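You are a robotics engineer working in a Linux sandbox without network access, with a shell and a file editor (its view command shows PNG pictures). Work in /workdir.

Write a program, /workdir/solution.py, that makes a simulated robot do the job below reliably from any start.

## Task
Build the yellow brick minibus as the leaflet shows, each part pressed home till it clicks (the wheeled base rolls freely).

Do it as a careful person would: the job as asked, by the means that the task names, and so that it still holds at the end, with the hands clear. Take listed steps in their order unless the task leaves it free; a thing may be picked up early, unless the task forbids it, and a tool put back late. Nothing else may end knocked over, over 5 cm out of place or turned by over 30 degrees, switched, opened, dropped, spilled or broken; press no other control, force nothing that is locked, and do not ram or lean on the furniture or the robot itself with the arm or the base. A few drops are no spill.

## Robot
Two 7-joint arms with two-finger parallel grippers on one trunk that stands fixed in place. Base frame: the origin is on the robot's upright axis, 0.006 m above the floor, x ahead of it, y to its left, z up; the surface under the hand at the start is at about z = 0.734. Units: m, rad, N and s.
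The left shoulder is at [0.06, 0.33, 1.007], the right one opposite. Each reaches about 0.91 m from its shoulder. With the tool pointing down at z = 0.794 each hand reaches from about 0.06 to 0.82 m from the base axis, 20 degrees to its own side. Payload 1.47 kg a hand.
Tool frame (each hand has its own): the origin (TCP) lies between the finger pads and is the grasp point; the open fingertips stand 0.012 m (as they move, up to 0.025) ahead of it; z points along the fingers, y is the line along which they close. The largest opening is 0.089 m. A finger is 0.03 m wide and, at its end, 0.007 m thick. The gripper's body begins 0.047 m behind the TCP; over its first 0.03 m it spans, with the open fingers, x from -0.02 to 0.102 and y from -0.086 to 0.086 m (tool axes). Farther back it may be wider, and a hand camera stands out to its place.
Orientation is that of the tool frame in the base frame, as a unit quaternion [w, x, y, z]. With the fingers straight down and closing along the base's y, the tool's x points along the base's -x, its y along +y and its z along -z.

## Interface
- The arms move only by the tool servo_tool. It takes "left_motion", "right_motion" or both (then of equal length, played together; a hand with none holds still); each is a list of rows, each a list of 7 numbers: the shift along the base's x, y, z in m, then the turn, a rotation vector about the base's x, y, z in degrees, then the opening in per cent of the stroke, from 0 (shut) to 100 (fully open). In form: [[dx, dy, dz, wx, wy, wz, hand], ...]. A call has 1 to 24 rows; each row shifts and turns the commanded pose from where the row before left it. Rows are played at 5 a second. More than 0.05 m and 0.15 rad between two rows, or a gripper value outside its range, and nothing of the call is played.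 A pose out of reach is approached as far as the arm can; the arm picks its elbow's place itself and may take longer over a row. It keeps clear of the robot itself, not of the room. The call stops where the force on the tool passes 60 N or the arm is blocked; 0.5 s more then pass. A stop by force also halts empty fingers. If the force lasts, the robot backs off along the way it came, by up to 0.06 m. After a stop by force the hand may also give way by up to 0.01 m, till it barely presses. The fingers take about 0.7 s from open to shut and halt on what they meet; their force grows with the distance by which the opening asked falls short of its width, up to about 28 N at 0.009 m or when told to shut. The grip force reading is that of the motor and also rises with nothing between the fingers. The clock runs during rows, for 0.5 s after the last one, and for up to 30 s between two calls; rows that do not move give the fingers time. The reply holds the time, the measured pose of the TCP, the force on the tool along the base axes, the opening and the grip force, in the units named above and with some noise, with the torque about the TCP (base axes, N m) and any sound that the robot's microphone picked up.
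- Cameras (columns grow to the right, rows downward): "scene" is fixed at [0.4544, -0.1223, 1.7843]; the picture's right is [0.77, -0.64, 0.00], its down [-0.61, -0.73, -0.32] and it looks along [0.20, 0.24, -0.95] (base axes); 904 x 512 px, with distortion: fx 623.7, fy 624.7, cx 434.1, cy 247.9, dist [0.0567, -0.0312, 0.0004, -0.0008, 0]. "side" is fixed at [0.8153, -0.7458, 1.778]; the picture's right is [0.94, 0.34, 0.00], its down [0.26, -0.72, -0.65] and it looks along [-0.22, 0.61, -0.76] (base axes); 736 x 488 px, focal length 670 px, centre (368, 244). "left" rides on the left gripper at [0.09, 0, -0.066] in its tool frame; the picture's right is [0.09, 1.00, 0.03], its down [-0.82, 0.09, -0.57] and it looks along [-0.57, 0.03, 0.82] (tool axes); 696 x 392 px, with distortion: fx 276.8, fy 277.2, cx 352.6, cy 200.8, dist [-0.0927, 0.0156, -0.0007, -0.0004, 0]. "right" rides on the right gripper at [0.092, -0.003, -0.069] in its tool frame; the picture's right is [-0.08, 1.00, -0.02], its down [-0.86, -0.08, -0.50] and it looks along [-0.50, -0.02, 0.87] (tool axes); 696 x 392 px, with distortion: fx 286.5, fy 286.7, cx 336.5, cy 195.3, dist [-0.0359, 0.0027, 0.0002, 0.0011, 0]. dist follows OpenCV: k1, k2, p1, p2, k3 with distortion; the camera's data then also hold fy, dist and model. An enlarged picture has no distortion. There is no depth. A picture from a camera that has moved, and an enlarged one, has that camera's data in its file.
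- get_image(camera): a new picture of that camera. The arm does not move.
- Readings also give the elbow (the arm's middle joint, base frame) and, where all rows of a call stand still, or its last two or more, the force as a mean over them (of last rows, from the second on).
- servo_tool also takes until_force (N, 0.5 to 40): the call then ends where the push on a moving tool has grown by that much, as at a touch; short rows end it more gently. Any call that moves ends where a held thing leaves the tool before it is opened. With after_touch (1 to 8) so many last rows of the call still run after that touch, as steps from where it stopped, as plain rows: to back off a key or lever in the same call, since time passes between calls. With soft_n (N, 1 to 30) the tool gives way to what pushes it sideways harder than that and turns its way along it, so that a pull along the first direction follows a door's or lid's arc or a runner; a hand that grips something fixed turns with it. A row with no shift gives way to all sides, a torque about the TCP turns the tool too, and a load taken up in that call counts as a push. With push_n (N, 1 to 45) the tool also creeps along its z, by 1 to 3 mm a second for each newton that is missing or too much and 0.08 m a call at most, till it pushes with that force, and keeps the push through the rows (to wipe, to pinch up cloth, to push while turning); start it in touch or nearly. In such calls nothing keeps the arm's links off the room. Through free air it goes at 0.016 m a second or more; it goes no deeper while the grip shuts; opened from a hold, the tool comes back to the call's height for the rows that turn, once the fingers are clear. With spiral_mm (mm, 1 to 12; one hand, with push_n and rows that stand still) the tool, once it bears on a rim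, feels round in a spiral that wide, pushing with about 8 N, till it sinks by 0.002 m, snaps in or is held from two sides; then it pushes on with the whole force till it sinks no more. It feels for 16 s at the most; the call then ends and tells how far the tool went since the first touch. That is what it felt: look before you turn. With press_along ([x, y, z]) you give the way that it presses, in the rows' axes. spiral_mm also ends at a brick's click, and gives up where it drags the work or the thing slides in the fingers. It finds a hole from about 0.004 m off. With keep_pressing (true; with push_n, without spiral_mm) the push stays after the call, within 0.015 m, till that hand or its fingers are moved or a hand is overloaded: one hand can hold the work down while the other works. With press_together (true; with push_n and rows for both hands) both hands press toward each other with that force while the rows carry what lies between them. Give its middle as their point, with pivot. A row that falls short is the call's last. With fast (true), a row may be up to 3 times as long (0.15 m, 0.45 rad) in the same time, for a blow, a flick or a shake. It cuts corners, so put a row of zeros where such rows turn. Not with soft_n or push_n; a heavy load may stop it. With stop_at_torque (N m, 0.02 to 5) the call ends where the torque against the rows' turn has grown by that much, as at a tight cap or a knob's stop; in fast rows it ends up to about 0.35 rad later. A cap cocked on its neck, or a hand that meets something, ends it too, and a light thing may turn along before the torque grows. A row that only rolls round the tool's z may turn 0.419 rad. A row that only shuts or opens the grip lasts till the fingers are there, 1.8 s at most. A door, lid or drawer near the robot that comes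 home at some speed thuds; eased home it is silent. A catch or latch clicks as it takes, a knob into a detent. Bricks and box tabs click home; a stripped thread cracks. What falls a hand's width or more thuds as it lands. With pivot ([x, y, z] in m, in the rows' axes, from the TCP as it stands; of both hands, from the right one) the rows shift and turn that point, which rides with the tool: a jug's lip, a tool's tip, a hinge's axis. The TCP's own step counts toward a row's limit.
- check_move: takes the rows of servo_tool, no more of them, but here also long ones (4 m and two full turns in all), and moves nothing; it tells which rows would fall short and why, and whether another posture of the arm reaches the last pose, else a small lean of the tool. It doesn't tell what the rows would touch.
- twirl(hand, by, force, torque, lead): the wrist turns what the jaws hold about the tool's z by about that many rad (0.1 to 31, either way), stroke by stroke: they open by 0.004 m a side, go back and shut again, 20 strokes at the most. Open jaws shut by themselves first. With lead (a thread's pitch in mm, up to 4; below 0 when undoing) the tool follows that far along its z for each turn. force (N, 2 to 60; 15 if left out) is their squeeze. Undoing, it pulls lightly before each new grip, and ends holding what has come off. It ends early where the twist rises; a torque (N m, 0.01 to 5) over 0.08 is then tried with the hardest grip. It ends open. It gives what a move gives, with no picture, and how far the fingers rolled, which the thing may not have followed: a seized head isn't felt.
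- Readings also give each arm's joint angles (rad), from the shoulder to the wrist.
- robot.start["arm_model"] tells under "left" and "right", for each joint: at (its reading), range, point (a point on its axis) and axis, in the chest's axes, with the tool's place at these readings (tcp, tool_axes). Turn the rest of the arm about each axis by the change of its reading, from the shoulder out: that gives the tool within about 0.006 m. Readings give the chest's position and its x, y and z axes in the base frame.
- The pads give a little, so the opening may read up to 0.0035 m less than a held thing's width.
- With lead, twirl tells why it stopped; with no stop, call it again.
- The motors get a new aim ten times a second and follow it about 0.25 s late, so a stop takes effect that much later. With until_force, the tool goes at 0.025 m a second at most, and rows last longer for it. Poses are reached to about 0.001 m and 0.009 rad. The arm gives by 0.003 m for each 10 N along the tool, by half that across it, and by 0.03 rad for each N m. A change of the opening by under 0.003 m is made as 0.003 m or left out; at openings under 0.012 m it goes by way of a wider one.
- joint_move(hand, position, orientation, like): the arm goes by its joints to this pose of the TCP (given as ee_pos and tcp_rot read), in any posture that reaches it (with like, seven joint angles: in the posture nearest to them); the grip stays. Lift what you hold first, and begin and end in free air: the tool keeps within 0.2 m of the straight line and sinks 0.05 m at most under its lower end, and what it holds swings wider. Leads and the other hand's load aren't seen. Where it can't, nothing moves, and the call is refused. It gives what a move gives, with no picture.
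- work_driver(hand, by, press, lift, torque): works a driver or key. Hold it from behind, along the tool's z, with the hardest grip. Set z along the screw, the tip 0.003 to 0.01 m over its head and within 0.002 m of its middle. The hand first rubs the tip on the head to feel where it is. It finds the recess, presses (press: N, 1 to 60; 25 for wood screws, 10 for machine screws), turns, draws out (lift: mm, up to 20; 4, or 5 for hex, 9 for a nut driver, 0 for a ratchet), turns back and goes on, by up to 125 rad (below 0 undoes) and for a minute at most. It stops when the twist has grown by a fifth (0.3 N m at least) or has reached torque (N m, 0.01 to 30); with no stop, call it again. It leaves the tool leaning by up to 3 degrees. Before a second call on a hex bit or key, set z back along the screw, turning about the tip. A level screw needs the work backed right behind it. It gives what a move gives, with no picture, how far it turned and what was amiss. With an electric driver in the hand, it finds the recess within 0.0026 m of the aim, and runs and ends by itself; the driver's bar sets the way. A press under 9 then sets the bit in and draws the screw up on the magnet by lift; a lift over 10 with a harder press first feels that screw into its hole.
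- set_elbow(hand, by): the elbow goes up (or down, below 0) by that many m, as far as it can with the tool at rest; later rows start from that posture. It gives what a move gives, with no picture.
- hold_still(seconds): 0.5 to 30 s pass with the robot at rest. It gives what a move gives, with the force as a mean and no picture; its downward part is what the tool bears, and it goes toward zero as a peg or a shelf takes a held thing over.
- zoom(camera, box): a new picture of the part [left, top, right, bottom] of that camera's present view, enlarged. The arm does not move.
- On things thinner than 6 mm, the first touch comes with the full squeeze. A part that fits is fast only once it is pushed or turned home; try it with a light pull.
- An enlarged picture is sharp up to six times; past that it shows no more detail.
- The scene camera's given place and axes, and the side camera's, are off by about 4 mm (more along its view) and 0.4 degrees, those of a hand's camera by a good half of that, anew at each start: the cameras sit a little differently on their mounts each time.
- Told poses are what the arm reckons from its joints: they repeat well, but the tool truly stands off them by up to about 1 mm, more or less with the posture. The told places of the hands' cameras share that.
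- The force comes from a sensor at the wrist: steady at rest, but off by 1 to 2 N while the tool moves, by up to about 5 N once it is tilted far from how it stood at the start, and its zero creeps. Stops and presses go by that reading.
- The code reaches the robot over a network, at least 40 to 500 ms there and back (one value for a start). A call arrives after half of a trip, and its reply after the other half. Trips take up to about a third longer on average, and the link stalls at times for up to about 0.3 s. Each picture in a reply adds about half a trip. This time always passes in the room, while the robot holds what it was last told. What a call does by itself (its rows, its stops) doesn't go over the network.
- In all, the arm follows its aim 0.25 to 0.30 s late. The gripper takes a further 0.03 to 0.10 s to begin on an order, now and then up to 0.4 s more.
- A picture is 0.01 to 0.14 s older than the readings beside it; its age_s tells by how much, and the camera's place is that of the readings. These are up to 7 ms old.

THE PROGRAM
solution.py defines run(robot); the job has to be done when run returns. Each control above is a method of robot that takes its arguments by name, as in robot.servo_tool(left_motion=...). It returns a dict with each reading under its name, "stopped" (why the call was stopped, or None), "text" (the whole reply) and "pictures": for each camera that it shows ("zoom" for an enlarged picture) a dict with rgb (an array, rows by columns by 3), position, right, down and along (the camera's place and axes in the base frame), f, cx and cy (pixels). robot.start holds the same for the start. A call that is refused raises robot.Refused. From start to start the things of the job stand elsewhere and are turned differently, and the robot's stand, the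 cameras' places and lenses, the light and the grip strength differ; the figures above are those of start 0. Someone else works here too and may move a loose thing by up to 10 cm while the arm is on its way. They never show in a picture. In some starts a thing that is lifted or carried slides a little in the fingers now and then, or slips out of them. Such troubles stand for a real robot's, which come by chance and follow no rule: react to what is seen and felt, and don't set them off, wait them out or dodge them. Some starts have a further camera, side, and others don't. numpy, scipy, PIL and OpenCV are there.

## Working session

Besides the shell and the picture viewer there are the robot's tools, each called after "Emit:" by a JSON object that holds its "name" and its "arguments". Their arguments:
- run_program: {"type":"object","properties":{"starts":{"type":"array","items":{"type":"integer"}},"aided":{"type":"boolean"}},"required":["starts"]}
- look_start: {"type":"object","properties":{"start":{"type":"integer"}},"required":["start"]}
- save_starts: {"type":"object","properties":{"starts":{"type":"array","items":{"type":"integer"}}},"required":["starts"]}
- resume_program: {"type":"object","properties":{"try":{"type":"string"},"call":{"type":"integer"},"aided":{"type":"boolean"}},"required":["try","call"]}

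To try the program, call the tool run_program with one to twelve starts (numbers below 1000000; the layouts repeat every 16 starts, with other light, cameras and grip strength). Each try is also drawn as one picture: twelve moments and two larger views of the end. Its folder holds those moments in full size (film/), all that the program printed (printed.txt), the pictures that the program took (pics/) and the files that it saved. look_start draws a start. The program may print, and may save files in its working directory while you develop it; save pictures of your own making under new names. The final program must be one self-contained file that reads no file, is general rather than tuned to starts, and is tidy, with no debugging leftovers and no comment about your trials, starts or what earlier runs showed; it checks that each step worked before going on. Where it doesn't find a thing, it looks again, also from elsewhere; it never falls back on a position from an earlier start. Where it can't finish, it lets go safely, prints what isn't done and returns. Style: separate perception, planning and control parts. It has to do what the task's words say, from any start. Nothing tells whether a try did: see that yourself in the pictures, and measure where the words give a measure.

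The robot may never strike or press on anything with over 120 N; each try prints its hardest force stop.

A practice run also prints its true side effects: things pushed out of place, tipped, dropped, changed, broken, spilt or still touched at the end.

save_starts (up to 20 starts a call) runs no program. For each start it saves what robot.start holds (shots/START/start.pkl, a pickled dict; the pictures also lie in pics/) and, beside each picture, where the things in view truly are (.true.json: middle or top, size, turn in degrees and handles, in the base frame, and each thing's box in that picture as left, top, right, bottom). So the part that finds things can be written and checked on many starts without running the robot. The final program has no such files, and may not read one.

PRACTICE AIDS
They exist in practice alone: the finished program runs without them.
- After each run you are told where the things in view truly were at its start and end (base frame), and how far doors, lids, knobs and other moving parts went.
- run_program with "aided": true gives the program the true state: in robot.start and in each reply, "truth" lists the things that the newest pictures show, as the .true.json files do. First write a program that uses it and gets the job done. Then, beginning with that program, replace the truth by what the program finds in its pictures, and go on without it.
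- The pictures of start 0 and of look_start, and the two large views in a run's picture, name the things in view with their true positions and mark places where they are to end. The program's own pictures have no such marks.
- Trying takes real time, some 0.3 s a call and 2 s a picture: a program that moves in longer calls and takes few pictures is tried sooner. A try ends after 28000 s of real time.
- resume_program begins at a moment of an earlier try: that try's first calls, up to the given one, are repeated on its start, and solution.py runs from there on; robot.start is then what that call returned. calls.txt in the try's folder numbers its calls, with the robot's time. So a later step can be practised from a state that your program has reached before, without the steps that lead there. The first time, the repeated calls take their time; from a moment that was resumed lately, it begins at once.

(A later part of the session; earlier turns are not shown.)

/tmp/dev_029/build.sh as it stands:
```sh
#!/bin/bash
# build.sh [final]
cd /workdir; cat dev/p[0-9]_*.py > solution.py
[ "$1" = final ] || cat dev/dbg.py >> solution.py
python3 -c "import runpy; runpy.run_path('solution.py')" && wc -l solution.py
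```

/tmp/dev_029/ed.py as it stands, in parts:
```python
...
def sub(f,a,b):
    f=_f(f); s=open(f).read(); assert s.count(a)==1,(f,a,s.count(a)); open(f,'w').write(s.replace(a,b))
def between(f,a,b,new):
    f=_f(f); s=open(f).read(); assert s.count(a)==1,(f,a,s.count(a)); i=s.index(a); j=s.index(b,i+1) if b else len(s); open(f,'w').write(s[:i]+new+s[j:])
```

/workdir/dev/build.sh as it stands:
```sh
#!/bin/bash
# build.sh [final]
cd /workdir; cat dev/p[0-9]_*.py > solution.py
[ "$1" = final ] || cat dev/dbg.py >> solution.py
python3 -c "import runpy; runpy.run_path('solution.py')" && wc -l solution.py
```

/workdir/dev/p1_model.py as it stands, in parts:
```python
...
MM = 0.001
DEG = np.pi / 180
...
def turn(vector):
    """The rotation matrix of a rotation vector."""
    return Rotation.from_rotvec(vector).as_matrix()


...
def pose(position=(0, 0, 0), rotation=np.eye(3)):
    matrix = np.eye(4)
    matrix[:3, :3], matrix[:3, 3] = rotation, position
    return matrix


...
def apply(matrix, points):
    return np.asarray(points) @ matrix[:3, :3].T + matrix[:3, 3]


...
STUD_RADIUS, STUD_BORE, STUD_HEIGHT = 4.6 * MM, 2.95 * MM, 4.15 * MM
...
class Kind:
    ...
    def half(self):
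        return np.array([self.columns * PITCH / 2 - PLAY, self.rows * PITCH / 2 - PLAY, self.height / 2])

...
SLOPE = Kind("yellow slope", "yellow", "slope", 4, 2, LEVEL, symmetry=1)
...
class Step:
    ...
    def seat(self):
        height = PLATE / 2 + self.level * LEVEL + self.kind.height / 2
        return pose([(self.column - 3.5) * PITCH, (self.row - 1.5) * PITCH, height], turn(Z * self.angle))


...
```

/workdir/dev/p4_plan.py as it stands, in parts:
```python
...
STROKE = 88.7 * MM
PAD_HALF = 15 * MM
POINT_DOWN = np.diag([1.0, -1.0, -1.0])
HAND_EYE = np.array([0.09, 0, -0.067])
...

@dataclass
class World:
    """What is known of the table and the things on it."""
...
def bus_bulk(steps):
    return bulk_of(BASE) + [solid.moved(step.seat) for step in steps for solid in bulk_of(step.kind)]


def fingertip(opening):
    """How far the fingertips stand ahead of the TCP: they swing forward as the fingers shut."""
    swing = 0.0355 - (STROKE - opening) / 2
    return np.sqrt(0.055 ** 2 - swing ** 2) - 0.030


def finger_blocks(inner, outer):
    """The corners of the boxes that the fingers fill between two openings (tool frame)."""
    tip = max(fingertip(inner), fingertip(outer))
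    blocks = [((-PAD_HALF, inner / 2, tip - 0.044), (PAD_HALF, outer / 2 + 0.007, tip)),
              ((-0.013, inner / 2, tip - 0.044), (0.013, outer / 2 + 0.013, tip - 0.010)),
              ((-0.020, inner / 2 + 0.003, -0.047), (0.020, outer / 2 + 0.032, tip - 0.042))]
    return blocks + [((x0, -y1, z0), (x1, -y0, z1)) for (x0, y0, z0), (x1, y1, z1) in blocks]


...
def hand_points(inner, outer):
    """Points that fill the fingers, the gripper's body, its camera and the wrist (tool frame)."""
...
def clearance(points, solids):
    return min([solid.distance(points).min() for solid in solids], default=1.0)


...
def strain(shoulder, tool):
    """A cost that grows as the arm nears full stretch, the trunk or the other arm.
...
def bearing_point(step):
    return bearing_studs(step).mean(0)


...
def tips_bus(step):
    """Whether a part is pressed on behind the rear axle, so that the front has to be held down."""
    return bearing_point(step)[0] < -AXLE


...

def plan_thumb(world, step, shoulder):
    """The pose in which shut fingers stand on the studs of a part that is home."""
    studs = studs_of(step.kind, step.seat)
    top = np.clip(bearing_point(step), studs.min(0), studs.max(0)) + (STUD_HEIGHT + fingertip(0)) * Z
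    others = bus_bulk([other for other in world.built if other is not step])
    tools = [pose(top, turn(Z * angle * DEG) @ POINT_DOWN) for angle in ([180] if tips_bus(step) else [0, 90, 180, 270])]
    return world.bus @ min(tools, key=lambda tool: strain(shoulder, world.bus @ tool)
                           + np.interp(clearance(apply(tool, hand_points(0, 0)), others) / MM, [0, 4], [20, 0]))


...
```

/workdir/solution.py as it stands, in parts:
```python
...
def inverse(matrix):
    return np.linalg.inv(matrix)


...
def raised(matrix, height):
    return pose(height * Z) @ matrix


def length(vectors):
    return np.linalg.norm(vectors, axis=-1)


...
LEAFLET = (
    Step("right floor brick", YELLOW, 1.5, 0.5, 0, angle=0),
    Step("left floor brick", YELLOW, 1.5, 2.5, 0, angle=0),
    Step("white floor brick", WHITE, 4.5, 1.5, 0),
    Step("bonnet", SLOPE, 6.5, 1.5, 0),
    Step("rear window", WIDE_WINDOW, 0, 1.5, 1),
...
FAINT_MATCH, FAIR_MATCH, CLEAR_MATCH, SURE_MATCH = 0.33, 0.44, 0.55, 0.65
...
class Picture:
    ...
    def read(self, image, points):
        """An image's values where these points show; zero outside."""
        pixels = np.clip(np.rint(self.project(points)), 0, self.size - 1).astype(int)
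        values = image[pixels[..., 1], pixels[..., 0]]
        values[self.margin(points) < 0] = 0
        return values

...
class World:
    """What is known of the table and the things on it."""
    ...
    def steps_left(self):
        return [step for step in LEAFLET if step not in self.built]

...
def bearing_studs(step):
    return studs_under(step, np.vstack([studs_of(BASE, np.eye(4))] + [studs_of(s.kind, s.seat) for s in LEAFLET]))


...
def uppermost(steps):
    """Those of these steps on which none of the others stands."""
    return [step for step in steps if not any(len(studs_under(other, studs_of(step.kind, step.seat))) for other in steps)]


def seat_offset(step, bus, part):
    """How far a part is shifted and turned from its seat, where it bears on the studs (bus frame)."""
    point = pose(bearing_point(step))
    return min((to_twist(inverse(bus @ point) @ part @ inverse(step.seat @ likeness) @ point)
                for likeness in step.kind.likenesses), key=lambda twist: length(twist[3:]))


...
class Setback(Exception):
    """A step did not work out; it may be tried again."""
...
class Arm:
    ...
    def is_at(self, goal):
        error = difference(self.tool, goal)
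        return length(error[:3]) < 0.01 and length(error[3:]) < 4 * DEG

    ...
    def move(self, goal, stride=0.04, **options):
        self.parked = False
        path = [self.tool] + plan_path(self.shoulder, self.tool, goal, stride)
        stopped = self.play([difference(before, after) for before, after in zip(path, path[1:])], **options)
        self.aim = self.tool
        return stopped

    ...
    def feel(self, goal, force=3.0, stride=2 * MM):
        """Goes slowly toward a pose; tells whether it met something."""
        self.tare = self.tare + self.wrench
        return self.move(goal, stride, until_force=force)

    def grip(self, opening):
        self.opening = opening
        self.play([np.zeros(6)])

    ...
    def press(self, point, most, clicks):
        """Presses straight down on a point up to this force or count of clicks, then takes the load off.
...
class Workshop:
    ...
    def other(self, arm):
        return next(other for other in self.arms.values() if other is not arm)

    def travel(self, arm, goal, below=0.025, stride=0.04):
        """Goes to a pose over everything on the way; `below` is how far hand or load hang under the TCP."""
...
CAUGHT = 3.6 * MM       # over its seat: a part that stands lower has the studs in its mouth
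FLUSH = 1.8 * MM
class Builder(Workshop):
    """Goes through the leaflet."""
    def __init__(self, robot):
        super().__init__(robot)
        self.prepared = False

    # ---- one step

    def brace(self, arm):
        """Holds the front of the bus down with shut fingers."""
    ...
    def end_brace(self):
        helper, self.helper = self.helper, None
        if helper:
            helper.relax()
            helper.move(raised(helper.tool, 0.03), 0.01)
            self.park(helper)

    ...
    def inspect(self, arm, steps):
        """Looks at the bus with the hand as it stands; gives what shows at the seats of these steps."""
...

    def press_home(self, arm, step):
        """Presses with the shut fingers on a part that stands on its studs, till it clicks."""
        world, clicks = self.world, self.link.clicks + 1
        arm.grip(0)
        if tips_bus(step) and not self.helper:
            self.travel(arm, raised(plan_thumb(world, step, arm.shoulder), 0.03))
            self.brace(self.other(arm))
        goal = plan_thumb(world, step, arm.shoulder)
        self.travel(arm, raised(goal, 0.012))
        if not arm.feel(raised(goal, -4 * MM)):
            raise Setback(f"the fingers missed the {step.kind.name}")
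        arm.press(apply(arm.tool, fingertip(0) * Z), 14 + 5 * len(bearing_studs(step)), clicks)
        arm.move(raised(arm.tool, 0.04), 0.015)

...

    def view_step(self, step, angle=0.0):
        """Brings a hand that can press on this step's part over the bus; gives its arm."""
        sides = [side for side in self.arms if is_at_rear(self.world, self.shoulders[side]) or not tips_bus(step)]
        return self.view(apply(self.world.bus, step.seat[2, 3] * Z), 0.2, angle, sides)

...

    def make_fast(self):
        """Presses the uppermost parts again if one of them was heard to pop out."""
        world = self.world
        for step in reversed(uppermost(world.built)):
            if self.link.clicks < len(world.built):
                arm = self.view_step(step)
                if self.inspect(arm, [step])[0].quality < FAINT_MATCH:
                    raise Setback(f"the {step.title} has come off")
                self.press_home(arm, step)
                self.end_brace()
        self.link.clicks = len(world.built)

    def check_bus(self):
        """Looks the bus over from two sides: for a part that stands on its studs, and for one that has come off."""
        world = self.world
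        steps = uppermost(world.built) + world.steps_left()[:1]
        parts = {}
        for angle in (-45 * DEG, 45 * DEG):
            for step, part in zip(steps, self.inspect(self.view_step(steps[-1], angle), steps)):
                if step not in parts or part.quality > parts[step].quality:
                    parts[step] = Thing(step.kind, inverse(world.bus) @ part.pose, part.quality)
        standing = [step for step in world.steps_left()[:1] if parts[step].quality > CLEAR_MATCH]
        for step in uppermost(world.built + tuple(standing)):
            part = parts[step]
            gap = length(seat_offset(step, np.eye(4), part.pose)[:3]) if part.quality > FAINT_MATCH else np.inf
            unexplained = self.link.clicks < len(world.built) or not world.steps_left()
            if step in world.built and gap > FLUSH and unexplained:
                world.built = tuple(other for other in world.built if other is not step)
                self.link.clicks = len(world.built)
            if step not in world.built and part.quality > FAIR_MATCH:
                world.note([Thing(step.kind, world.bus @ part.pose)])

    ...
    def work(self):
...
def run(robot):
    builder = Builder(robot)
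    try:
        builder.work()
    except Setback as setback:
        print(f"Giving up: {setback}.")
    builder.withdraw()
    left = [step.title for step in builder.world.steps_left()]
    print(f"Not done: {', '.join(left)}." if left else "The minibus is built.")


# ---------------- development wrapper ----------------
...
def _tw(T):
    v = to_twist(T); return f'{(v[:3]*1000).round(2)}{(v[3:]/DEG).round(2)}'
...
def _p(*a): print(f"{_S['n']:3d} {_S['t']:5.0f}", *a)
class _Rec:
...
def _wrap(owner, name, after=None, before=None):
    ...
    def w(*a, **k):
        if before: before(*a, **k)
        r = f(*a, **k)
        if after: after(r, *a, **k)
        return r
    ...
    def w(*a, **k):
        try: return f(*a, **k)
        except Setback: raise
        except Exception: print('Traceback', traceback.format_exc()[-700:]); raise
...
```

View /workdir/pics/m.png

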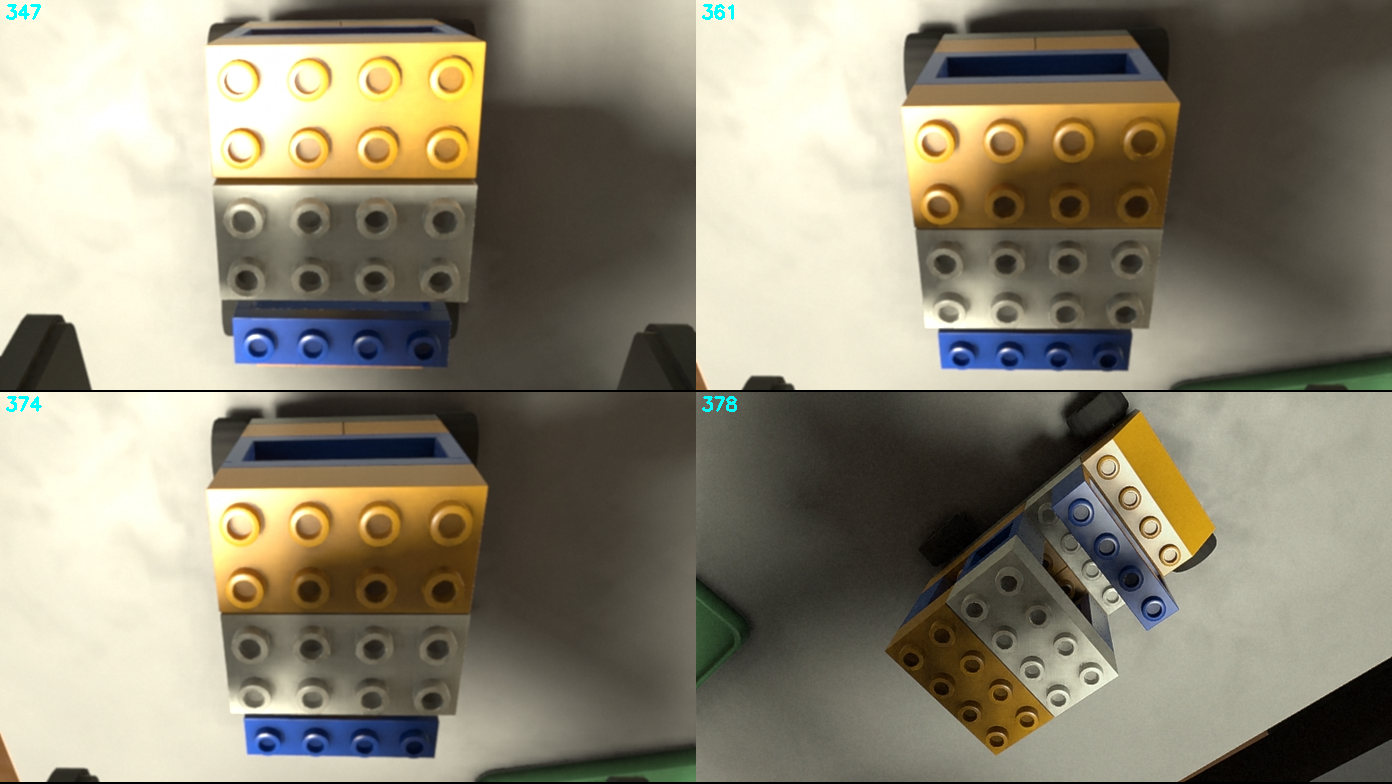

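```bash
cd /workdir/dev && cat > /tmp/e.py <<'EOF'
from ed import *
between('p4', 'def plan_thumb(', '@dataclass\nclass Pick', '''def thumb_spots(step):
    """Where a part is pressed (bus frame): over the middle of the studs under it, and toward either end.

    These spots lie on its own studs or, for the slope, on the ledge in front of them.
    """
    middle = bearing_point(step) + step.kind.height * Z + (-2 * MM * X if step.kind is SLOPE else STUD_HEIGHT * Z)
    return [middle + share * step.kind.half[0] * step.seat[:3, 0] for share in (0, 0.5, -0.5)]


def plan_thumb(world, step, spot, shoulder):
    """The pose in which shut fingers stand on a spot; on the slope's ledge they stand with their edge."""
    others = bus_bulk([other for other in world.built if other is not step])
    options = []
    for angle in [180] if tips_bus(step) else [0, 90, 180, 270]:
        overhang = (step.kind is SLOPE) * (FINGER_END if angle % 180 else PAD_HALF)
        tool = pose(spot + overhang * X + fingertip(0) * Z, turn(Z * angle * DEG) @ POINT_DOWN)
        margin = clearance(apply(tool, hand_points(0, 0)), others)
        options.append((strain(shoulder, world.bus @ tool) + np.interp(margin / MM, [0, 4], [20, 0]) + 100 * overhang, tool))
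    return world.bus @ min(options, key=lambda option: option[0])[1]


''')
sub('p4', 'PAD_HALF = 15 * MM\n', 'PAD_HALF, FINGER_END = 15 * MM, 7 * MM      # half a finger\'s width; its thickness at the tip\n')
sub('p4', 'outer / 2 + 0.007, tip)', 'outer / 2 + FINGER_END, tip)')
EOF
cat ed.py; python3 /tmp/e.py 2>&1 || PYTHONPATH=. python3 /tmp/e.py; grep -n "class Pick" -B6 -A3 p4_plan.py
```

```text
def _f(f): return f if '/' in f else __import__('glob').glob(f'/workdir/dev/{f}*.py')[0]
def sub(f,a,b):
    f=_f(f); s=open(f).read(); assert s.count(a)==1,(f,a,s.count(a)); open(f,'w').write(s.replace(a,b))
def between(f,a,b,new):
    f=_f(f); s=open(f).read(); assert s.count(a)==1,(f,a,s.count(a)); i=s.index(a); j=s.index(b,i+1) if b else len(s); open(f,'w').write(s[:i]+new+s[j:])
Traceback (most recent call last):
  File "/tmp/e.py", line 1, in <module>
    from ed import *
ModuleNotFoundError: No module named 'ed'
376-        margin = clearance(apply(tool, hand_points(0, 0)), others)
377-        options.append((strain(shoulder, world.bus @ tool) + np.interp(margin / MM, [0, 4], [20, 0]) + 100 * overhang, tool))
378-    return world.bus @ min(options, key=lambda option: option[0])[1]
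379-
380-
381-@dataclass
382:class Pick:
383-    cost: float
384-    thing: Thing
385-    side: str
```

```bash
cd /workdir/dev && cat > /tmp/e.py <<'EOF'
from ed import *
between('p7', '    def press_home(', '    def view_step(', '''    def press_home(self, arm, step, spot):
        """Presses with the shut fingers on a spot of a part that stands on its studs, till it clicks."""
        world, clicks = self.world, self.link.clicks + 1
        arm.grip(0)
        if tips_bus(step) and not self.helper:
            self.travel(arm, raised(plan_thumb(world, step, spot, arm.shoulder), 0.03))
            self.brace(self.other(arm))
        goal = plan_thumb(world, step, spot, arm.shoulder)
        self.travel(arm, raised(goal, 0.012))
        if not arm.feel(raised(goal, -4 * MM)):
            raise Setback(f"the fingers missed the {step.kind.name}")
        arm.press(apply(arm.tool @ inverse(goal) @ world.bus, spot), 14 + 5 * len(bearing_studs(step)), clicks)
        arm.move(raised(arm.tool, 0.04), 0.015)

    def finish(self, arm, step):
        """Presses a part that was set on unless it has clicked and sits flush; tells whether it ends flush."""
        world = self.world
        for presses, spot in enumerate([None] + thumb_spots(step)):
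            if presses:
                self.press_home(arm, step, spot)
            part, = self.inspect(arm, [step])
            if part.quality < FAINT_MATCH:
                raise Setback(f"the {step.kind.name} is not on its studs")
            offset = seat_offset(step, world.bus, part.pose)
            if length(offset[:2]) > (1.2 if offset[2] > CAUGHT - 0.4 * MM else 2.5) * MM:
                break
            if offset[2] < FLUSH and (presses or self.link.clicks > len(world.built)):
                world.built += (step,)
                return True
        world.loose.append(part)
        return False

''')
between('p7', '    def make_fast(', '    def check_bus(', '''    def make_fast(self):
        """Presses on the uppermost parts, spot by spot, while a click is missing or was undone by a pop."""
        world = self.world
        for step in reversed(uppermost(world.built)):
            for spot in thumb_spots(step):
                if self.link.clicks < len(world.built):
                    arm = self.view_step(step)
                    if self.inspect(arm, [step])[0].quality < FAINT_MATCH:
                        raise Setback(f"the {step.title} has come off")
                    self.press_home(arm, step, spot)
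                    self.end_brace()
        self.unheard += len(world.built) - self.link.clicks
        self.link.clicks = len(world.built)

''')
sub('p7', '''        self.prepared = False
''', '''        self.prepared = False
        self.unheard = 0
''')
sub('p7', '''                self.link.clicks = len(world.built)
            if step not in''', '''                self.link.clicks = min(self.link.clicks, len(world.built))
            if step not in''')
sub('p7', '''    left = [step.title for step in builder.world.steps_left()]
''', '''    left = [step.title for step in builder.world.steps_left()]
    if builder.unheard > 0:
        left.append(f"the click of {builder.unheard} of the parts that are on")
''')
EOF
PYTHONPATH=. python3 /tmp/e.py; cd .. && bash dev/build.sh && cat > dev/short.py <<'EOF'

World.steps_left = lambda w: [s for s in LEAFLET[:4] if s not in w.built]
_wrap(Arm, 'feel', lambda r, s, goal, *a, **k: s.opening == 0 and not s.load and _p('  FELT', r, _tw(inverse(goal) @ s.tool)))
EOF
cat dev/short.py >> solution.py && python3 -c "import ast;ast.parse(open('solution.py').read())"
```

```text
2231 solution.py
```

Emit:
{"name": "run_program", "arguments": {"starts": [66,55,25]}}

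```text
start 66: the program ran to its end; ended at 834 s after 451 calls; force stops 0; side effects: none; picture: runs/032_start66/film.png
truly, at the start (base frame, m): dark grey wheeled base middle [0.69, 0.114, 0.764], turned 74.0 degrees; yellow two-by-four brick middle [0.525, 0.446, 0.762], turned 143.0 degrees; yellow two-by-four brick middle [0.646, 0.258, 0.762], turned -173.0 degrees; white two-by-four brick middle [0.696, -0.218, 0.762], turned -59.0 degrees; yellow two-by-four sloped brick middle [0.783, -0.143, 0.762], turned -12.0 degrees; blue one-by-four window frame middle [0.647, 0.378, 0.771], turned 125.0 degrees; blue one-by-two window frame middle [0.687, 0.313, 0.771], turned -155.0 degrees; blue one-by-two window frame middle [0.635, -0.286, 0.771], turned 36.0 degrees; blue one-by-four window frame middle [0.592, 0.483, 0.771], turned 91.0 degrees; yellow two-by-four brick middle [0.524, 0.36, 0.762], turned 64.0 degrees; white two-by-four brick middle [0.611, 0.553, 0.758], turned 6.0 degrees; yellow two-by-four brick middle [0.688, -0.311, 0.762], turned 18.0 degrees; orange round brick middle [0.609, -0.217, 0.762], turned -90.0 degrees; toy wheel middle [0.665, 0.172, 0.76], turned to 0.0 degrees (shut 0.0, open 360.0); toy wheel middle [0.637, 0.078, 0.76], turned to 0.0 degrees (shut 0.0, open 360.0); left brick tray middle [0.628, 0.386, 0.754], turned -81.0 degrees
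truly, at the end (base frame, m): dark grey wheeled base middle [0.448, 0.156, 0.764], turned 156.0 degrees; yellow two-by-four brick middle [0.412, 0.154, 0.79], turned 156.0 degrees; yellow two-by-four brick middle [0.646, 0.258, 0.762], turned -173.0 degrees; white two-by-four brick middle [0.696, -0.218, 0.762], turned -59.0 degrees; yellow two-by-four sloped brick middle [0.492, 0.137, 0.792], turned -24.0 degrees; blue one-by-four window frame middle [0.647, 0.378, 0.771], turned 125.0 degrees; blue one-by-two window frame middle [0.687, 0.313, 0.771], turned -155.0 degrees; blue one-by-two window frame middle [0.635, -0.286, 0.771], turned 36.0 degrees; blue one-by-four window frame middle [0.592, 0.483, 0.771], turned 91.0 degrees; yellow two-by-four brick middle [0.524, 0.36, 0.762], turned 64.0 degrees; white two-by-four brick middle [0.463, 0.15, 0.79], turned -114.0 degrees; yellow two-by-four brick middle [0.425, 0.184, 0.79], turned -24.0 degrees; orange round brick middle [0.609, -0.217, 0.762], turned -90.0 degrees; toy wheel middle [0.419, 0.212, 0.76], turned to 816.0 degrees (shut 0.0, open 360.0); toy wheel middle [0.387, 0.139, 0.76], turned to 703.3 degrees (shut 0.0, open 360.0); left brick tray middle [0.628, 0.386, 0.754], turned -81.0 degrees
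truly, parts that move: toy wheel turns from 0 (shut) to 360 (open) degrees: 0 at the start, 0 to 0 on the way, 0 at the end; toy wheel turns from 0 (shut) to 360 (open) degrees: 0 at the start, 0 to 0 on the way, 0 at the end; toy wheel turns from 0 (shut) to 360 (open) degrees: 0 at the start, 0 to 0 on the way, 0 at the end; toy wheel turns from 0 (shut) to 360 (open) degrees: 0 at the start, 0 to 0 on the way, 0 at the end; toy wheel turns from 0 (shut) to 360 (open) degrees: -0.4 at the start, -0.4 to -0.4 on the way, -0.4 at the end; toy wheel turns from 0 (shut) to 360 (open) degrees: 0 at the start, 0 to 0 on the way, 0 at the end; toy wheel turns from 0 (shut) to 360 (open) degrees: -0.2 at the start, -0.2 to -0.2 on the way, -0.2 at the end; toy wheel turns from 0 (shut) to 360 (open) degrees: -1.1 at the start, -1.1 to -1.1 on the way, -1.1 at the end

start 55: the program ran to its end; ended at 340 s after 222 calls; force stops 0; side effects: none; picture: runs/032_start55/film.png
truly, at the start (base frame, m): dark grey wheeled base middle [0.631, 0.064, 0.761], turned 79.0 degrees; yellow two-by-four brick middle [0.532, 0.453, 0.759], turned -111.0 degrees; yellow two-by-four brick middle [0.633, 0.272, 0.759], turned -26.0 degrees; white two-by-four brick middle [0.661, -0.145, 0.759], turned -71.0 degrees; yellow two-by-four sloped brick middle [0.519, -0.175, 0.759], turned -65.0 degrees; blue one-by-four window frame middle [0.667, 0.47, 0.769], turned 136.0 degrees; blue one-by-two window frame middle [0.592, 0.447, 0.769], turned 127.0 degrees; blue one-by-two window frame middle [0.53, -0.31, 0.769], turned 29.0 degrees; blue one-by-four window frame middle [0.59, 0.375, 0.769], turned 94.0 degrees; yellow two-by-four brick middle [0.653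, 0.339, 0.759], turned 104.0 degrees; white two-by-four brick middle [0.522, 0.349, 0.759], turned 73.0 degrees; yellow two-by-four brick middle [0.637, -0.299, 0.759], turned 11.0 degrees; orange round brick middle [0.508, -0.276, 0.759], turned 98.0 degrees; toy wheel middle [0.601, 0.12, 0.757], turned to 0.0 degrees (shut 0.0, open 360.0); toy wheel middle [0.583, 0.023, 0.757], turned to 0.0 degrees (shut 0.0, open 360.0); left brick tray middle [0.634, 0.353, 0.751], turned -95.0 degrees
truly, at the end (base frame, m): 
truly, parts that move: toy wheel turns from 0 (shut) to 360 (open) degrees: 0 at the start, 0 to 0 on the way, 0 at the end; toy wheel turns from 0 (shut) to 360 (open) degrees: 0 at the start, 0 to 0 on the way, 0 at the end; toy wheel turns from 0 (shut) to 360 (open) degrees: 0 at the start, 0 to 0 on the way, 0 at the end; toy wheel turns from 0 (shut) to 360 (open) degrees: 0 at the start, 0 to 0 on the way, 0 at the end; toy wheel turns from 0 (shut) to 360 (open) degrees: -0.3 at the start, -0.3 to -0.3 on the way, -0.3 at the end; toy wheel turns from 0 (shut) to 360 (open) degrees: -1.8 at the start, -1.8 to -1.8 on the way, -1.8 at the end; toy wheel turns from 0 (shut) to 360 (open) degrees: -0.1 at the start, -0.1 to -0.1 on the way, -0.1 at the end; toy wheel turns from 0 (shut) to 360 (open) degrees: -0.4 at the start, -0.4 to -0.4 on the way, -0.4 at the end

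start 25: the program ran to its end; ended at 357 s after 195 calls; force stops 0; side effects: none; picture: runs/032_start25/film.png
truly, at the start (base frame, m): dark grey wheeled base middle [0.606, 0.057, 0.753], turned -30.0 degrees; yellow two-by-four brick middle [0.787, -0.28, 0.751], turned -71.0 degrees; yellow two-by-four brick middle [0.693, 0.303, 0.751], turned -117.0 degrees; white two-by-four brick middle [0.595, -0.28, 0.751], turned 178.0 degrees; yellow two-by-four sloped brick middle [0.638, -0.201, 0.751], turned -148.0 degrees; blue one-by-four window frame middle [0.689, -0.182, 0.761], turned 123.0 degrees; blue one-by-two window frame middle [0.704, -0.323, 0.761], turned -65.0 degrees; blue one-by-two window frame middle [0.552, 0.195, 0.761], turned -71.0 degrees; blue one-by-four window frame middle [0.693, -0.266, 0.761], turned 178.0 degrees; yellow two-by-four brick middle [0.619, 0.425, 0.751], turned -70.0 degrees; white two-by-four brick middle [0.662, -0.413, 0.751], turned -158.0 degrees; yellow two-by-four brick middle [0.552, 0.4, 0.751], turned 27.0 degrees; orange round brick middle [0.552, 0.303, 0.751], turned -79.0 degrees; crayons middle [0.534, -0.818, 0.761], turned 0.0 degrees; toy wheel middle [0.584, 0.116, 0.749], turned to -0.0 degrees (shut 0.0, open 360.0); toy wheel middle [0.543, 0.047, 0.749], turned to -0.0 degrees (shut 0.0, open 360.0)
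truly, at the end (base frame, m): dark grey wheeled base middle [0.457, 0.002, 0.753], turned -90.0 degrees; yellow two-by-four brick middle [0.787, -0.28, 0.751], turned -71.0 degrees; yellow two-by-four brick middle [0.693, 0.303, 0.751], turned -117.0 degrees; white two-by-four brick middle [0.595, -0.28, 0.751], turned 178.0 degrees; yellow two-by-four sloped brick middle [0.457, -0.046, 0.779], turned -90.0 degrees; blue one-by-four window frame middle [0.689, -0.182, 0.761], turned 123.0 degrees; blue one-by-two window frame middle [0.704, -0.323, 0.761], turned -65.0 degrees; blue one-by-two window frame middle [0.552, 0.195, 0.761], turned -71.0 degrees; blue one-by-four window frame middle [0.693, -0.266, 0.761], turned 178.0 degrees; yellow two-by-four brick middle [0.473, 0.034, 0.779], turned -90.0 degrees; white two-by-four brick middle [0.457, -0.014, 0.779], turned 0.0 degrees; yellow two-by-four brick middle [0.441, 0.034, 0.779], turned -90.0 degrees; orange round brick middle [0.552, 0.303, 0.751], turned -79.0 degrees
truly, parts that move: toy wheel turns from 0 (shut) to 360 (open) degrees: -0 at the start, -0 to -0 on the way, -0 at the end; toy wheel turns from 0 (shut) to 360 (open) degrees: -0 at the start, -0 to -0 on the way, 0 at the end; toy wheel turns from 0 (shut) to 360 (open) degrees: -0 at the start, -0.4 to -0 on the way, -0.4 at the end; toy wheel turns from 0 (shut) to 360 (open) degrees: -0 at the start, -0 to -0 on the way, -0 at the end; toy wheel turns from 0 (shut) to 360 (open) degrees: -0.1 at the start, -0.1 to -0.1 on the way, -0.1 at the end; toy wheel turns from 0 (shut) to 360 (open) degrees: -0.2 at the start, -0.2 to -0.2 on the way, -0.2 at the end; toy wheel turns from 0 (shut) to 360 (open) degrees: -0.9 at the start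, -0.9 to -0.9 on the way, -0.9 at the end; toy wheel turns from 0 (shut) to 360 (open) degrees: -0 at the start, -0 to -0 on the way, -0 at the end
```

```bash
cd /workdir && for s in 66 55 25; do echo == $s; awk '/STEP 3/{f=1} f' runs/032_start$s/printed.txt | awk '/SEATED/{g=1} g' | cut -c1-170 | head -$([ $s = 66 ] && echo 45 || echo 32); done
```

```text
== 66
208   355   SEATED q 0.68 0.75 [0.23 0.05 2.33][-0.6  0.2 -0.2] bus [449.8  52.7 772.5] h-90.8 t0.1 bonnet
212   365   FELT False [-0.38 -0.4   0.77][ 0.37 -0.09  0.22]
212   365 SETBACK the fingers missed the yellow slope
Setback: the fingers missed the yellow slope.
222   370   find_bus 0.5097262700920324 [450.4  63.1 775.1] h-90.6 t0.2
222   370   detect ['yellow sl 0.63', 'yellow sl 0.63']
224   398   SEATED q 0.74 0.67 [-0.18 -0.09 -0.35][ 0.  -0.  -0.1] bus [449.7  62.5 772.5] h-91.2 t0.1 right floor brick
224   398   SEATED q 0.76 0.67 [0.27 0.03 0.36][ 0.  -0.1 -0. ] bus [449.7  62.5 772.5] h-91.2 t0.1 left floor brick
224   398   SEATED q 0.43 0.67 [-0.32 -0.41 -0.1 ][-1.7  0.7  0.5] bus [449.7  62.5 772.5] h-91.2 t0.1 white floor brick
224   398   SEATED q 0.84 0.67 [0.47 0.04 3.23][-0.7 -0.1 -0.1] bus [449.7  62.5 772.5] h-91.2 t0.1 bonnet
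226   402   SEATED q 0.75 0.73 [ 0.03 -0.    0.  ][ 0. -0. -0.] bus [450.1  62.7 772.8] h-91.2 t0.2 right floor brick
226   402   SEATED q 0.75 0.73 [0.11 0.09 0.21][ 0.1 -0.2  0.1] bus [450.1  62.7 772.8] h-91.2 t0.2 left floor brick
226   402   SEATED q 0.58 0.73 [-0.01  0.   -0.1 ][0.1 0.1 0. ] bus [450.1  62.7 772.8] h-91.2 t0.2 white floor brick
226   402   SEATED q 0.80 0.73 [-0.04  0.01  2.26][-0.8  0.7  0. ] bus [450.1  62.7 772.8] h-91.2 t0.2 bonnet
226   402   CHECKED 3 clicks 3 missing []
226   402 STEP 3 bonnet
228   405   SEATED q 0.85 0.74 [-0.02  0.02  2.23][-0.8  0.7 -0.1] bus [450.   62.4 772.8] h-91.2 t0.2 bonnet
232   413   FELT True [-0.08 -0.15 -5.84][-0.25 -0.2  -0.05]
232   413   PRESS 54
233   414      press [-1.4  1.2 -4.   0.1  0.2 -0. ] [-0.3  1.2 -4.   0.6  0.1 -0. ] [ 0.    0.2   0.2  -0.04 -0.01  0.  ]
234   415      press [-1.1  0.3 -4.  -0.3  0.1  0. ] [-1.9  1.4 -7.7 -0.  -0.1 -0.1] [ 0.    0.1   0.4   0.   -0.02  0.01]
235   416      press [ 0.6 -0.1  0.3  0.2 -0.4 -0.1] [-1.9  1.8 -7.9  0.2 -0.5 -0.1] [ 0.1   0.3   0.6  -0.05  0.01  0.  ]
238   419   SEATED q 0.71 0.67 [-0.02  0.17  2.32][-0.6  0.9  0. ] bus [450.2  77.  772.7] h-91.2 t0.2 bonnet
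242   426   FELT True [ 0.06  0.14 -6.43][-0.01  0.45  0.07]
242   426   PRESS 54
243   427      press [-1.2  1.3 -4.   0.1  0.2  0. ] [-1.   1.5 -4.   0.2  0.5  0. ] [-0.2  -0.2  -0.8   0.03 -0.02  0.  ]
244   428      press [-0.7 -0.1 -4.   0.  -0.1 -0. ] [-1.4  1.3 -8.4  0.1  0.3  0. ] [ 0.2   0.   -0.4   0.    0.03  0.01]
245   429      press [ 0.5  0.1 -0.4  0.   0.3  0. ] [-1.3  1.3 -8.3  0.1  0.3  0. ] [-0.1   0.1  -0.3  -0.02 -0.01  0.  ]
248   432   SEATED q 0.71 0.68 [0.14 0.15 2.32][-0.6  0.4 -0. ] bus [450.5  93.8 772.7] h-91.2 t0.2 bonnet
252   439   FELT False [0.15 0.13 0.81][-0.15 -0.15 -0.04]
252   439 SETBACK the fingers missed the yellow slope
Setback: the fingers missed the yellow slope.
261   443   find_bus 0.5242621176053485 [450.9 104.6 774. ] h-90.6 t0.5
261   443   detect ['yellow sl 0.63', 'yellow sl 0.61']
263   470   SEATED q 0.73 0.71 [-0.31 -0.2  -0.5 ][-0.2  0.1 -0. ] bus [450.6 103.9 772.5] h-91.2 t0.2 right floor brick
263   470   SEATED q 0.76 0.71 [0.35 0.13 0.49][ 0.2 -0.1 -0. ] bus [450.6 103.9 772.5] h-91.2 t0.2 left floor brick
263   470   SEATED q 0.58 0.71 [0.26 0.02 0.3 ][-0.  -0.5  0. ] bus [450.6 103.9 772.5] h-91.2 t0.2 white floor brick
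263   470   SEATED q 0.85 0.71 [0.34 0.05 2.88][-0.8  0.1 -0.1] bus [450.6 103.9 772.5] h-91.2 t0.2 bonnet
265   474   SEATED q 0.78 0.72 [ 0.02 -0.07 -0.09][-0.  -0.1 -0. ] bus [450.6 104.1 773.1] h-91.2 t0.2 right floor brick
265   474   SEATED q 0.74 0.72 [-0.02  0.05  0.06][ 0.1  0.1 -0. ] bus [450.6 104.1 773.1] h-91.2 t0.2 left floor brick
265   474   SEATED q 0.59 0.72 [ 0.14 -0.01 -0.17][ 0.1 -0.3  0.1] bus [450.6 104.1 773.1] h-91.2 t0.2 white floor brick
265   474   SEATED q 0.82 0.72 [-0.03 -0.01  2.2 ][-0.7  0.7  0. ] bus [450.6 104.1 773.1] h-91.2 t0.2 bonnet
265   474   CHECKED 3 clicks 3 missing []
265   474 STEP 3 bonnet
267   477   SEATED q 0.85 0.73 [-0.06  0.05  2.23][-0.7  0.8 -0. ] bus [450.5 103.8 772.9] h-91.2 t0.2 bonnet
== 55
211   320   SEATED q 0.67 0.77 [ 0.07 -0.03  0.58][-0.1  1.2  0.2] bus [451.5  42.8 769.9] h89.6 t0.1 bonnet
The bonnet is on.
215   330   SEATED q 0.83 0.79 [ 0.14 -0.2  -0.16][-0.5 -0.3  0.1] bus [450.4  42.2 770.3] h89.4 t0.1 right floor brick
215   330   SEATED q 0.83 0.79 [ 0.29  0.02 -0.32][-0.  -0.5 -0.1] bus [450.4  42.2 770.3] h89.4 t0.1 left floor brick
215   330   SEATED q 0.75 0.79 [-0.11 -0.07  0.12][-0.3  0.1 -0.1] bus [450.4  42.2 770.3] h89.4 t0.1 white floor brick
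215   330   SEATED q 0.76 0.79 [-0.15 -0.01  0.36][ 0.  -0.3 -0. ] bus [450.4  42.2 770.3] h89.4 t0.1 bonnet
217   334   SEATED q 0.79 0.78 [ 0.21 -0.14  0.29][-0.1 -0.3 -0. ] bus [450.8  42.5 770. ] h89.3 t0.1 right floor brick
217   334   SEATED q 0.84 0.78 [-0.14  0.2  -0.34][-0.   0.2  0.1] bus [450.8  42.5 770. ] h89.3 t0.1 left floor brick
217   334   SEATED q 0.73 0.78 [ 0.04 -0.08  0.13][-0.1 -0.1 -0. ] bus [450.8  42.5 770. ] h89.3 t0.1 white floor brick
217   334   SEATED q 0.74 0.78 [-0.12 -0.09  0.18][-0.   0.2 -0.2] bus [450.8  42.5 770. ] h89.3 t0.1 bonnet
217   334   CHECKED 4 clicks 4 missing []
The minibus is built.
real 435 cpu 45
                                                                                                                                                                          
== 25
184   335   SEATED q 0.77 0.80 [ 0.13 -0.1   0.31][-0.3 -0.5 -0.1] bus [457.6   2.  762.7] h-90.1 t0.7 bonnet
The bonnet is on.
188   345   SEATED q 0.75 0.77 [-0.12  0.04 -0.2 ][ 0.6  0.1 -0.1] bus [457.8   2.1 762.2] h-90.2 t0.2 right floor brick
188   345   SEATED q 0.74 0.77 [0.32 0.22 0.32][ 0.3 -0.1 -0. ] bus [457.8   2.1 762.2] h-90.2 t0.2 left floor brick
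188   345   SEATED q 0.76 0.77 [-0.01  0.07 -0.09][ 0.1 -0.1 -0.1] bus [457.8   2.1 762.2] h-90.2 t0.2 white floor brick
188   345   SEATED q 0.86 0.77 [0.2  0.06 0.32][ 0.2 -0.4 -0.1] bus [457.8   2.1 762.2] h-90.2 t0.2 bonnet
190   350   SEATED q 0.79 0.76 [ 0.1   0.02 -0.18][ 0.9 -0.3  0. ] bus [458.2   2.1 762. ] h-90.3 t0.3 right floor brick
190   350   SEATED q 0.71 0.76 [ 0.08  0.06 -0.23][ 0.2 -0.3  0.1] bus [458.2   2.1 762. ] h-90.3 t0.3 left floor brick
190   350   SEATED q 0.73 0.76 [ 0.03  0.03 -0.05][ 0.1 -0.1 -0. ] bus [458.2   2.1 762. ] h-90.3 t0.3 white floor brick
190   350   SEATED q 0.84 0.76 [ 0.03 -0.04 -0.12][ 0.  -0.1  0. ] bus [458.2   2.1 762. ] h-90.3 t0.3 bonnet
190   350   CHECKED 4 clicks 4 missing []
The minibus is built.
real 452 cpu 39
                                                                                                                                                                          
```

```bash
cd /workdir && awk '/STEP 3/{f=1} f' runs/032_start66/printed.txt | grep -E "FELT|press |heard|SETBACK|bonnet$|took|Giving|built|Not done" | grep -v STEP | sed -n '20,200p' | cut -c1-150 | awk '!/SEATED/ || (++n % 3 == 0)' | head -70; python3 dev/sm.py 32 | cut -c1-420
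```

```text
243   427      press [-1.2  1.3 -4.   0.1  0.2  0. ] [-1.   1.5 -4.   0.2  0.5  0. ] [-0.2  -0.2  -0.8   0.03 -0.02  0.  ]
244   428      press [-0.7 -0.1 -4.   0.  -0.1 -0. ] [-1.4  1.3 -8.4  0.1  0.3  0. ] [ 0.2   0.   -0.4   0.    0.03  0.01]
245   429      press [ 0.5  0.1 -0.4  0.   0.3  0. ] [-1.3  1.3 -8.3  0.1  0.3  0. ] [-0.1   0.1  -0.3  -0.02 -0.01  0.  ]
252   439   FELT False [0.15 0.13 0.81][-0.15 -0.15 -0.04]
252   439 SETBACK the fingers missed the yellow slope
265   474   SEATED q 0.82 0.72 [-0.03 -0.01  2.2 ][-0.7  0.7  0. ] bus [450.6 104.1 773.1] h-91.2 t0.2 bonnet
271   485   FELT True [ 0.39  0.4  -5.87][-0.16  0.3  -0.17]
272   486      press [-1.4  1.  -4.   0.1  0.2  0. ] [-1.7  1.6 -3.8  0.6  0.1  0. ] [-0.1  -0.4  -0.2   0.06 -0.03  0.01]
273   487      press [-0.2 -0.3 -4.  -0.2  0.1  0. ] [-1.4  1.  -7.7  0.3  0.7 -0. ] [ 0.1  -0.3  -0.1   0.04  0.01  0.02]
274   488      press [ 0.2  0.3  0.3  0.4  0.4 -0. ] [-1.6  1.  -7.8  0.3  0.7 -0. ] [ 0.1  -0.2   0.    0.03  0.01  0.02]
281   498   FELT False [-0.23  0.22 -0.31][ 0.18 -0.4  -0.15]
281   498 SETBACK the fingers missed the yellow slope
292   531   SEATED q 0.84 0.67 [0.31 0.08 3.09][-0.6  0.2 -0.1] bus [451.  125.1 772.6] h-91.2 t0.1 bonnet
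300   546   FELT True [-0.39  0.18 -5.91][ 0.09 -0.16 -0.06]
301   547      press [-1.3  1.1 -4.   0.1  0.2  0. ] [-1.6  1.8 -4.   0.   0.   0. ] [-0.1   0.   -0.1  -0.01 -0.01  0.01]
302   548      press [-0.3 -0.3 -4.   0.1  0.2  0. ] [-0.9  0.8 -7.8  0.3  0.6  0. ] [ 0.   -0.3   0.    0.03  0.    0.01]
303   549      press [ 0.7  0.1  0.2  0.1  0.1 -0. ] [-1.   0.8 -7.8  0.3  0.6  0. ] [ 0.1   0.   -0.1   0.    0.03  0.01]
306   552   SEATED q 0.70 0.68 [0.04 0.14 2.31][-0.7  0.8  0. ] bus [451.2 137.8 772.8] h-91.2 t0.1 bonnet
310   559   FELT True [ 0.2   0.3  -6.56][ 0.04 -0.02  0.39]
311   560      press [-1.4  1.  -4.   0.1  0.2 -0. ] [-1.   0.7 -4.   0.   0.   0. ] [ 0.   -0.1   0.1   0.01 -0.01 -0.01]
312   560      press [-0.7  0.4 -4.   0.1  0.2 -0. ] [-2.   1.1 -7.9  0.   0.   0. ] [0.   0.   0.1  0.01 0.   0.  ]
313   562      press [ 0.1 -0.3  0.1 -0.3 -0.4  0. ] [-2.1  1.1 -7.9  0.   0.   0. ] [-0.1  -0.1   0.2   0.02 -0.01  0.  ]
320   572   FELT True [-0.6   0.28 -5.65][ 0.04 -0.16 -0.05]
321   573      press [-1.4  0.9 -4.   0.1  0.2  0. ] [-1.8  1.6 -4.3 -0.  -0.1 -0. ] [ 0.1   0.4   0.   -0.07  0.01  0.01]
322   575      press [-0.2 -0.1 -4.   0.1  0.3  0. ] [-0.6  2.1 -8.6 -0.  -0.1 -0. ] [-0.3   0.3  -0.1  -0.05 -0.03 -0.01]
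323   576      press [ 1.   1.3 -0.6 -0.2 -0.6 -0. ] [ 0.2  2.4 -8.5 -0.  -0.1 -0. ] [-0.1   0.2  -0.2  -0.03 -0.02  0.  ]
332   592   took w 63.7 err [-0.   -0.8  -0.91][-0.08  0.24 -0.22] F [-0.1 -0.2 -0.5]
335   595 SETBACK the bus is not where it was
351   636   SEATED q 0.80 0.73 [ 0.01 -0.25  2.46][-0.9  0.5  0. ] bus [412.7  22.8 772.8] h-41.0 t0.1 bonnet
359   652   FELT False [-0.55  0.61  0.85][-0.18 -0.    0.14]
359   652 SETBACK the fingers missed the yellow slope
370   686   SEATED q 0.80 0.73 [ 0.01 -0.24  2.47][-0.9  0.5  0. ] bus [404.6  29.9 772.7] h-41.0 t0.1 bonnet
378   702   FELT True [ 0.32  0.07 -6.28][ 0.18 -0.25  0.03]
379   704      press [-1.5  1.1 -4.   0.2  0.2 -0. ] [-1.3  1.7 -4.1  0.2  0.5  0.1] [-0.3   0.1  -0.4  -0.02 -0.06  0.  ]
380   704      press [-0.5 -0.  -4.   0.  -0.2 -0.1] [-2.   0.8 -7.6  0.1  0.3  0. ] [-0.2   0.2  -0.5  -0.05 -0.03 -0.01]
381   706      press [-0.  -0.3  0.4 -0.1  0.3  0.1] [-1.7  1.1 -7.6  0.1  0.3  0. ] [-0.6   0.4  -0.7  -0.06 -0.07  0.  ]
384   709   SEATED q 0.77 0.66 [ 0.09 -0.39  2.58][-0.8  0.5 -0. ] bus [391.9  41.3 772.6] h-41.0 t0.1 bonnet
388   716   FELT True [ 0.12 -0.48 -6.47][-0.04  0.27 -0.11]
389   717      press [-1.3  1.2 -4.   0.2  0.2  0. ] [-1.5  0.3 -3.3  0.4 -0.1 -0.1] [ 0.3   0.2   0.2  -0.03  0.06  0.01]
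390   719      press [-0.1  1.  -4.  -0.1  0.3  0.1] [-1.9  2.2 -7.9  0.4 -0.1 -0. ] [-0.1  -0.1   0.4   0.02 -0.01  0.01]
391   720      press [-0.6 -0.   0.1  0.4 -0.5 -0.1] [-2.   2.3 -8.   0.4 -0.1 -0. ] [-0.2  -0.3   0.4   0.04 -0.03  0.01]
400   736   took w 63.7 err [ 0.29  0.1  -0.63][-0.24  0.33  0.1 ] F [-0.1 -0.4  0.5]
403   738 SETBACK the bus is not where it was
421   786   SEATED q 0.76 0.72 [0.13 0.07 2.09][-0.3  0.2 -0.1] bus [484.9 139.5 772.9] h-24.0 t0.2 bonnet
427   798   FELT True [-0.07  0.62 -6.46][-0.08 -0.03 -0.19]
428   798      press [-1.4  0.7 -4.   0.1  0.3  0. ] [-1.3  0.6 -4.3  0.   0.   0. ] [ 0.2   0.   -0.7  -0.01  0.03 -0.01]
429   799      press [-0.5  0.3 -4.   0.1  0.2 -0. ] [-2.1  0.9 -8.2 -0.3  0.4  0. ] [ 0.1   0.   -0.1  -0.03  0.03  0.  ]
430   801      press [-0.2 -0.1 -0.2 -0.4 -0.1  0. ] [-2.1  0.9 -8.1 -0.3  0.4  0. ] [ 0.1   0.5  -0.3  -0.09  0.01 -0.01]
437   810   FELT True [ 0.08  0.05 -5.91][ 0.28 -0.32  0.24]
438   811      press [-1.3  0.7 -4.   0.1  0.3  0. ] [-1.3  0.8 -4.4 -0.2  0.5 -0. ] [ 0.5   0.1  -0.1   0.    0.06  0.  ]
439   812      press [-0.4  0.2 -4.   0.3 -0.1  0. ] [-2.1  1.2 -7.8 -0.2  0.5 -0. ] [ 0.7   0.3   0.1  -0.03  0.08  0.  ]
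440   814      press [-0.5  0.2  0.2 -0.6  0.4 -0. ] [-2.   1.4 -7.6 -0.2  0.5 -0. ] [ 0.4   0.1   0.2  -0.01  0.03  0.  ]
443   817   SEATED q 0.76 0.65 [ 0.06 -0.49  2.56][-0.6  0.6 -0. ] bus [457.9 151.4 772.7] h-24.0 t0.1 bonnet
448   829   FELT False [ 0.26 -0.31  0.97][-0.19  0.19 -0.03]
448   829 SETBACK the fingers missed the yellow slope
448   829 SETBACK too many setbacks in a row
Giving up: too many setbacks in a row.
Not done: bonnet.
032_start25: l8.0*/w64 |S0@62 l0.8/w32... P31. g1.4 P54 C=22 g0.1 |S1@99 l8.0/w64... P30. g2.5 P54 C=31 g-0.4 |S2@136 r0.9/w64... P30 C=22 g-0.1 |S3@161 r1.9/w64... P31 C=19 g0.3 g-0.2 g0.3 g-0.1 g0.3 g-0.2 g-0.2 g-0.1 g-0.1 {190 350 CHECKED 4 clicks 4 missing []} {The minibus is built.} {real 452 cpu 39}
032_start55: l8.6*/w64 |S0@63 {68 125 SETBACK the fingers did not get hold of the yellow brick} g2.5(q0.14) g0.5(q0.04) {84 146 CHECKED 0 clicks 0 missing []} |S0@84 l0.7/w64... P31. g2.9 P54 C=30 g0.1 |S1@122 r1.8/w64... P30. g2.7 P54 C=33 g-0.1 |S2@162 r0.8/w64... P30 C=29 g0.0 |S3@186 r1.6/w64... P30 C=27 g0.6 g-0.2 g-0.3 g0.1 g0.4 g0.3 g-0.3 g0.1 g0.2 {217 334 CHECKED 4 clicks 4 missing []} {The minibus is built.
032_start66: l9.3*/w64 |S0@59 l1.0/w32... P31. g2.7 P54 C=34 g-0.1 |S1@98 r2.2/w64... P30. g2.8 P54 C=33 g0.3 |S2@141 l5.3/w64... P28. g2.5 P54 C=25 g0.2 |S3@181 r7.8/w64... P31. g2.3 {212 365 SETBACK the fingers missed the yellow slope} g-0.3 g0.4 g-0.1(q0.43) g3.2 g0.0 g0.2 g-0.1 g2.3 {226 402 CHECKED 3 clicks 3 missing []} |S3@226 g2.2 P54 g2.3 P54 g2.3 {252 439 SETBACK the fingers missed the yellow slope} g-0.5 g
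```

```bash
cd /workdir && bash dev/build.sh && cat >> solution.py <<'EOF'

World.steps_left = lambda w: [s for s in LEAFLET[3:4] if s not in w.built]
def experiment(robot):
    b = Builder(robot); b.work(); w = b.world; step = LEAFLET[3]
    arm = b.view_step(step)
    spot = thumb_spots(step)[0]
    probes = [(90, x, 0) for x in (47, 48.5, 49.5, 50.5, 51.5, 52.5)] + [(0, x, 0) for x in (55, 57, 58.5, 59.5, 60.5, 61.5)] + [(45, x, 0) for x in (38, 40, 42, 44)] + [(0, x, 26) for x in (52, 55, 57, 59)]
    for a, x, op in probes:
        try:
            b.inspect(arm, [step])
            opts = []
            for ang in (a, a + 180) + ((a + 90, a + 270) if a == 45 else ()):
                R = turn(Z * ang * DEG) @ POINT_DOWN
                p = np.array([x * MM, 0, spot[2] + fingertip(op * MM)])
                if a == 45:
                    p = p - min((R @ [i * 15 * MM, j * 5 * MM, 0] for i in (1, -1) for j in (1, -1)), key=lambda c: c[0])
                opts.append(w.bus @ pose(p, R))
            goal = min(opts, key=lambda t: strain(arm.shoulder, t))
            if not arm.is_at(raised(goal, 0.04)):
                b.travel(arm, raised(goal, 0.04)); old = w.bus; b.inspect(arm, [step]); goal = w.bus @ inverse(old) @ goal
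            arm.grip(op * MM)
            b.travel(arm, raised(goal, 0.012))
            t = arm.feel(raised(goal, -3 * MM))
            loc = lambda: ((inverse(w.bus) @ arm.tool)[:3, 3] - (inverse(w.bus) @ goal)[:3, 3]) * 1000
            l0 = loc()
            if t: arm.press(apply(w.bus, spot), 40, 99)
            l1 = loc(); old = w.bus
            arm.move(raised(arm.tool, 0.04), 0.015)
            b.inspect(arm, [step])
            _p('PROBE', a, x, op, t, l0, l1, 'bus', _tw(inverse(old) @ w.bus))
        except Setback as e: print(e)
EOF
python3 -c "import ast;ast.parse(open('solution.py').read())"
```

```text
2231 solution.py
```

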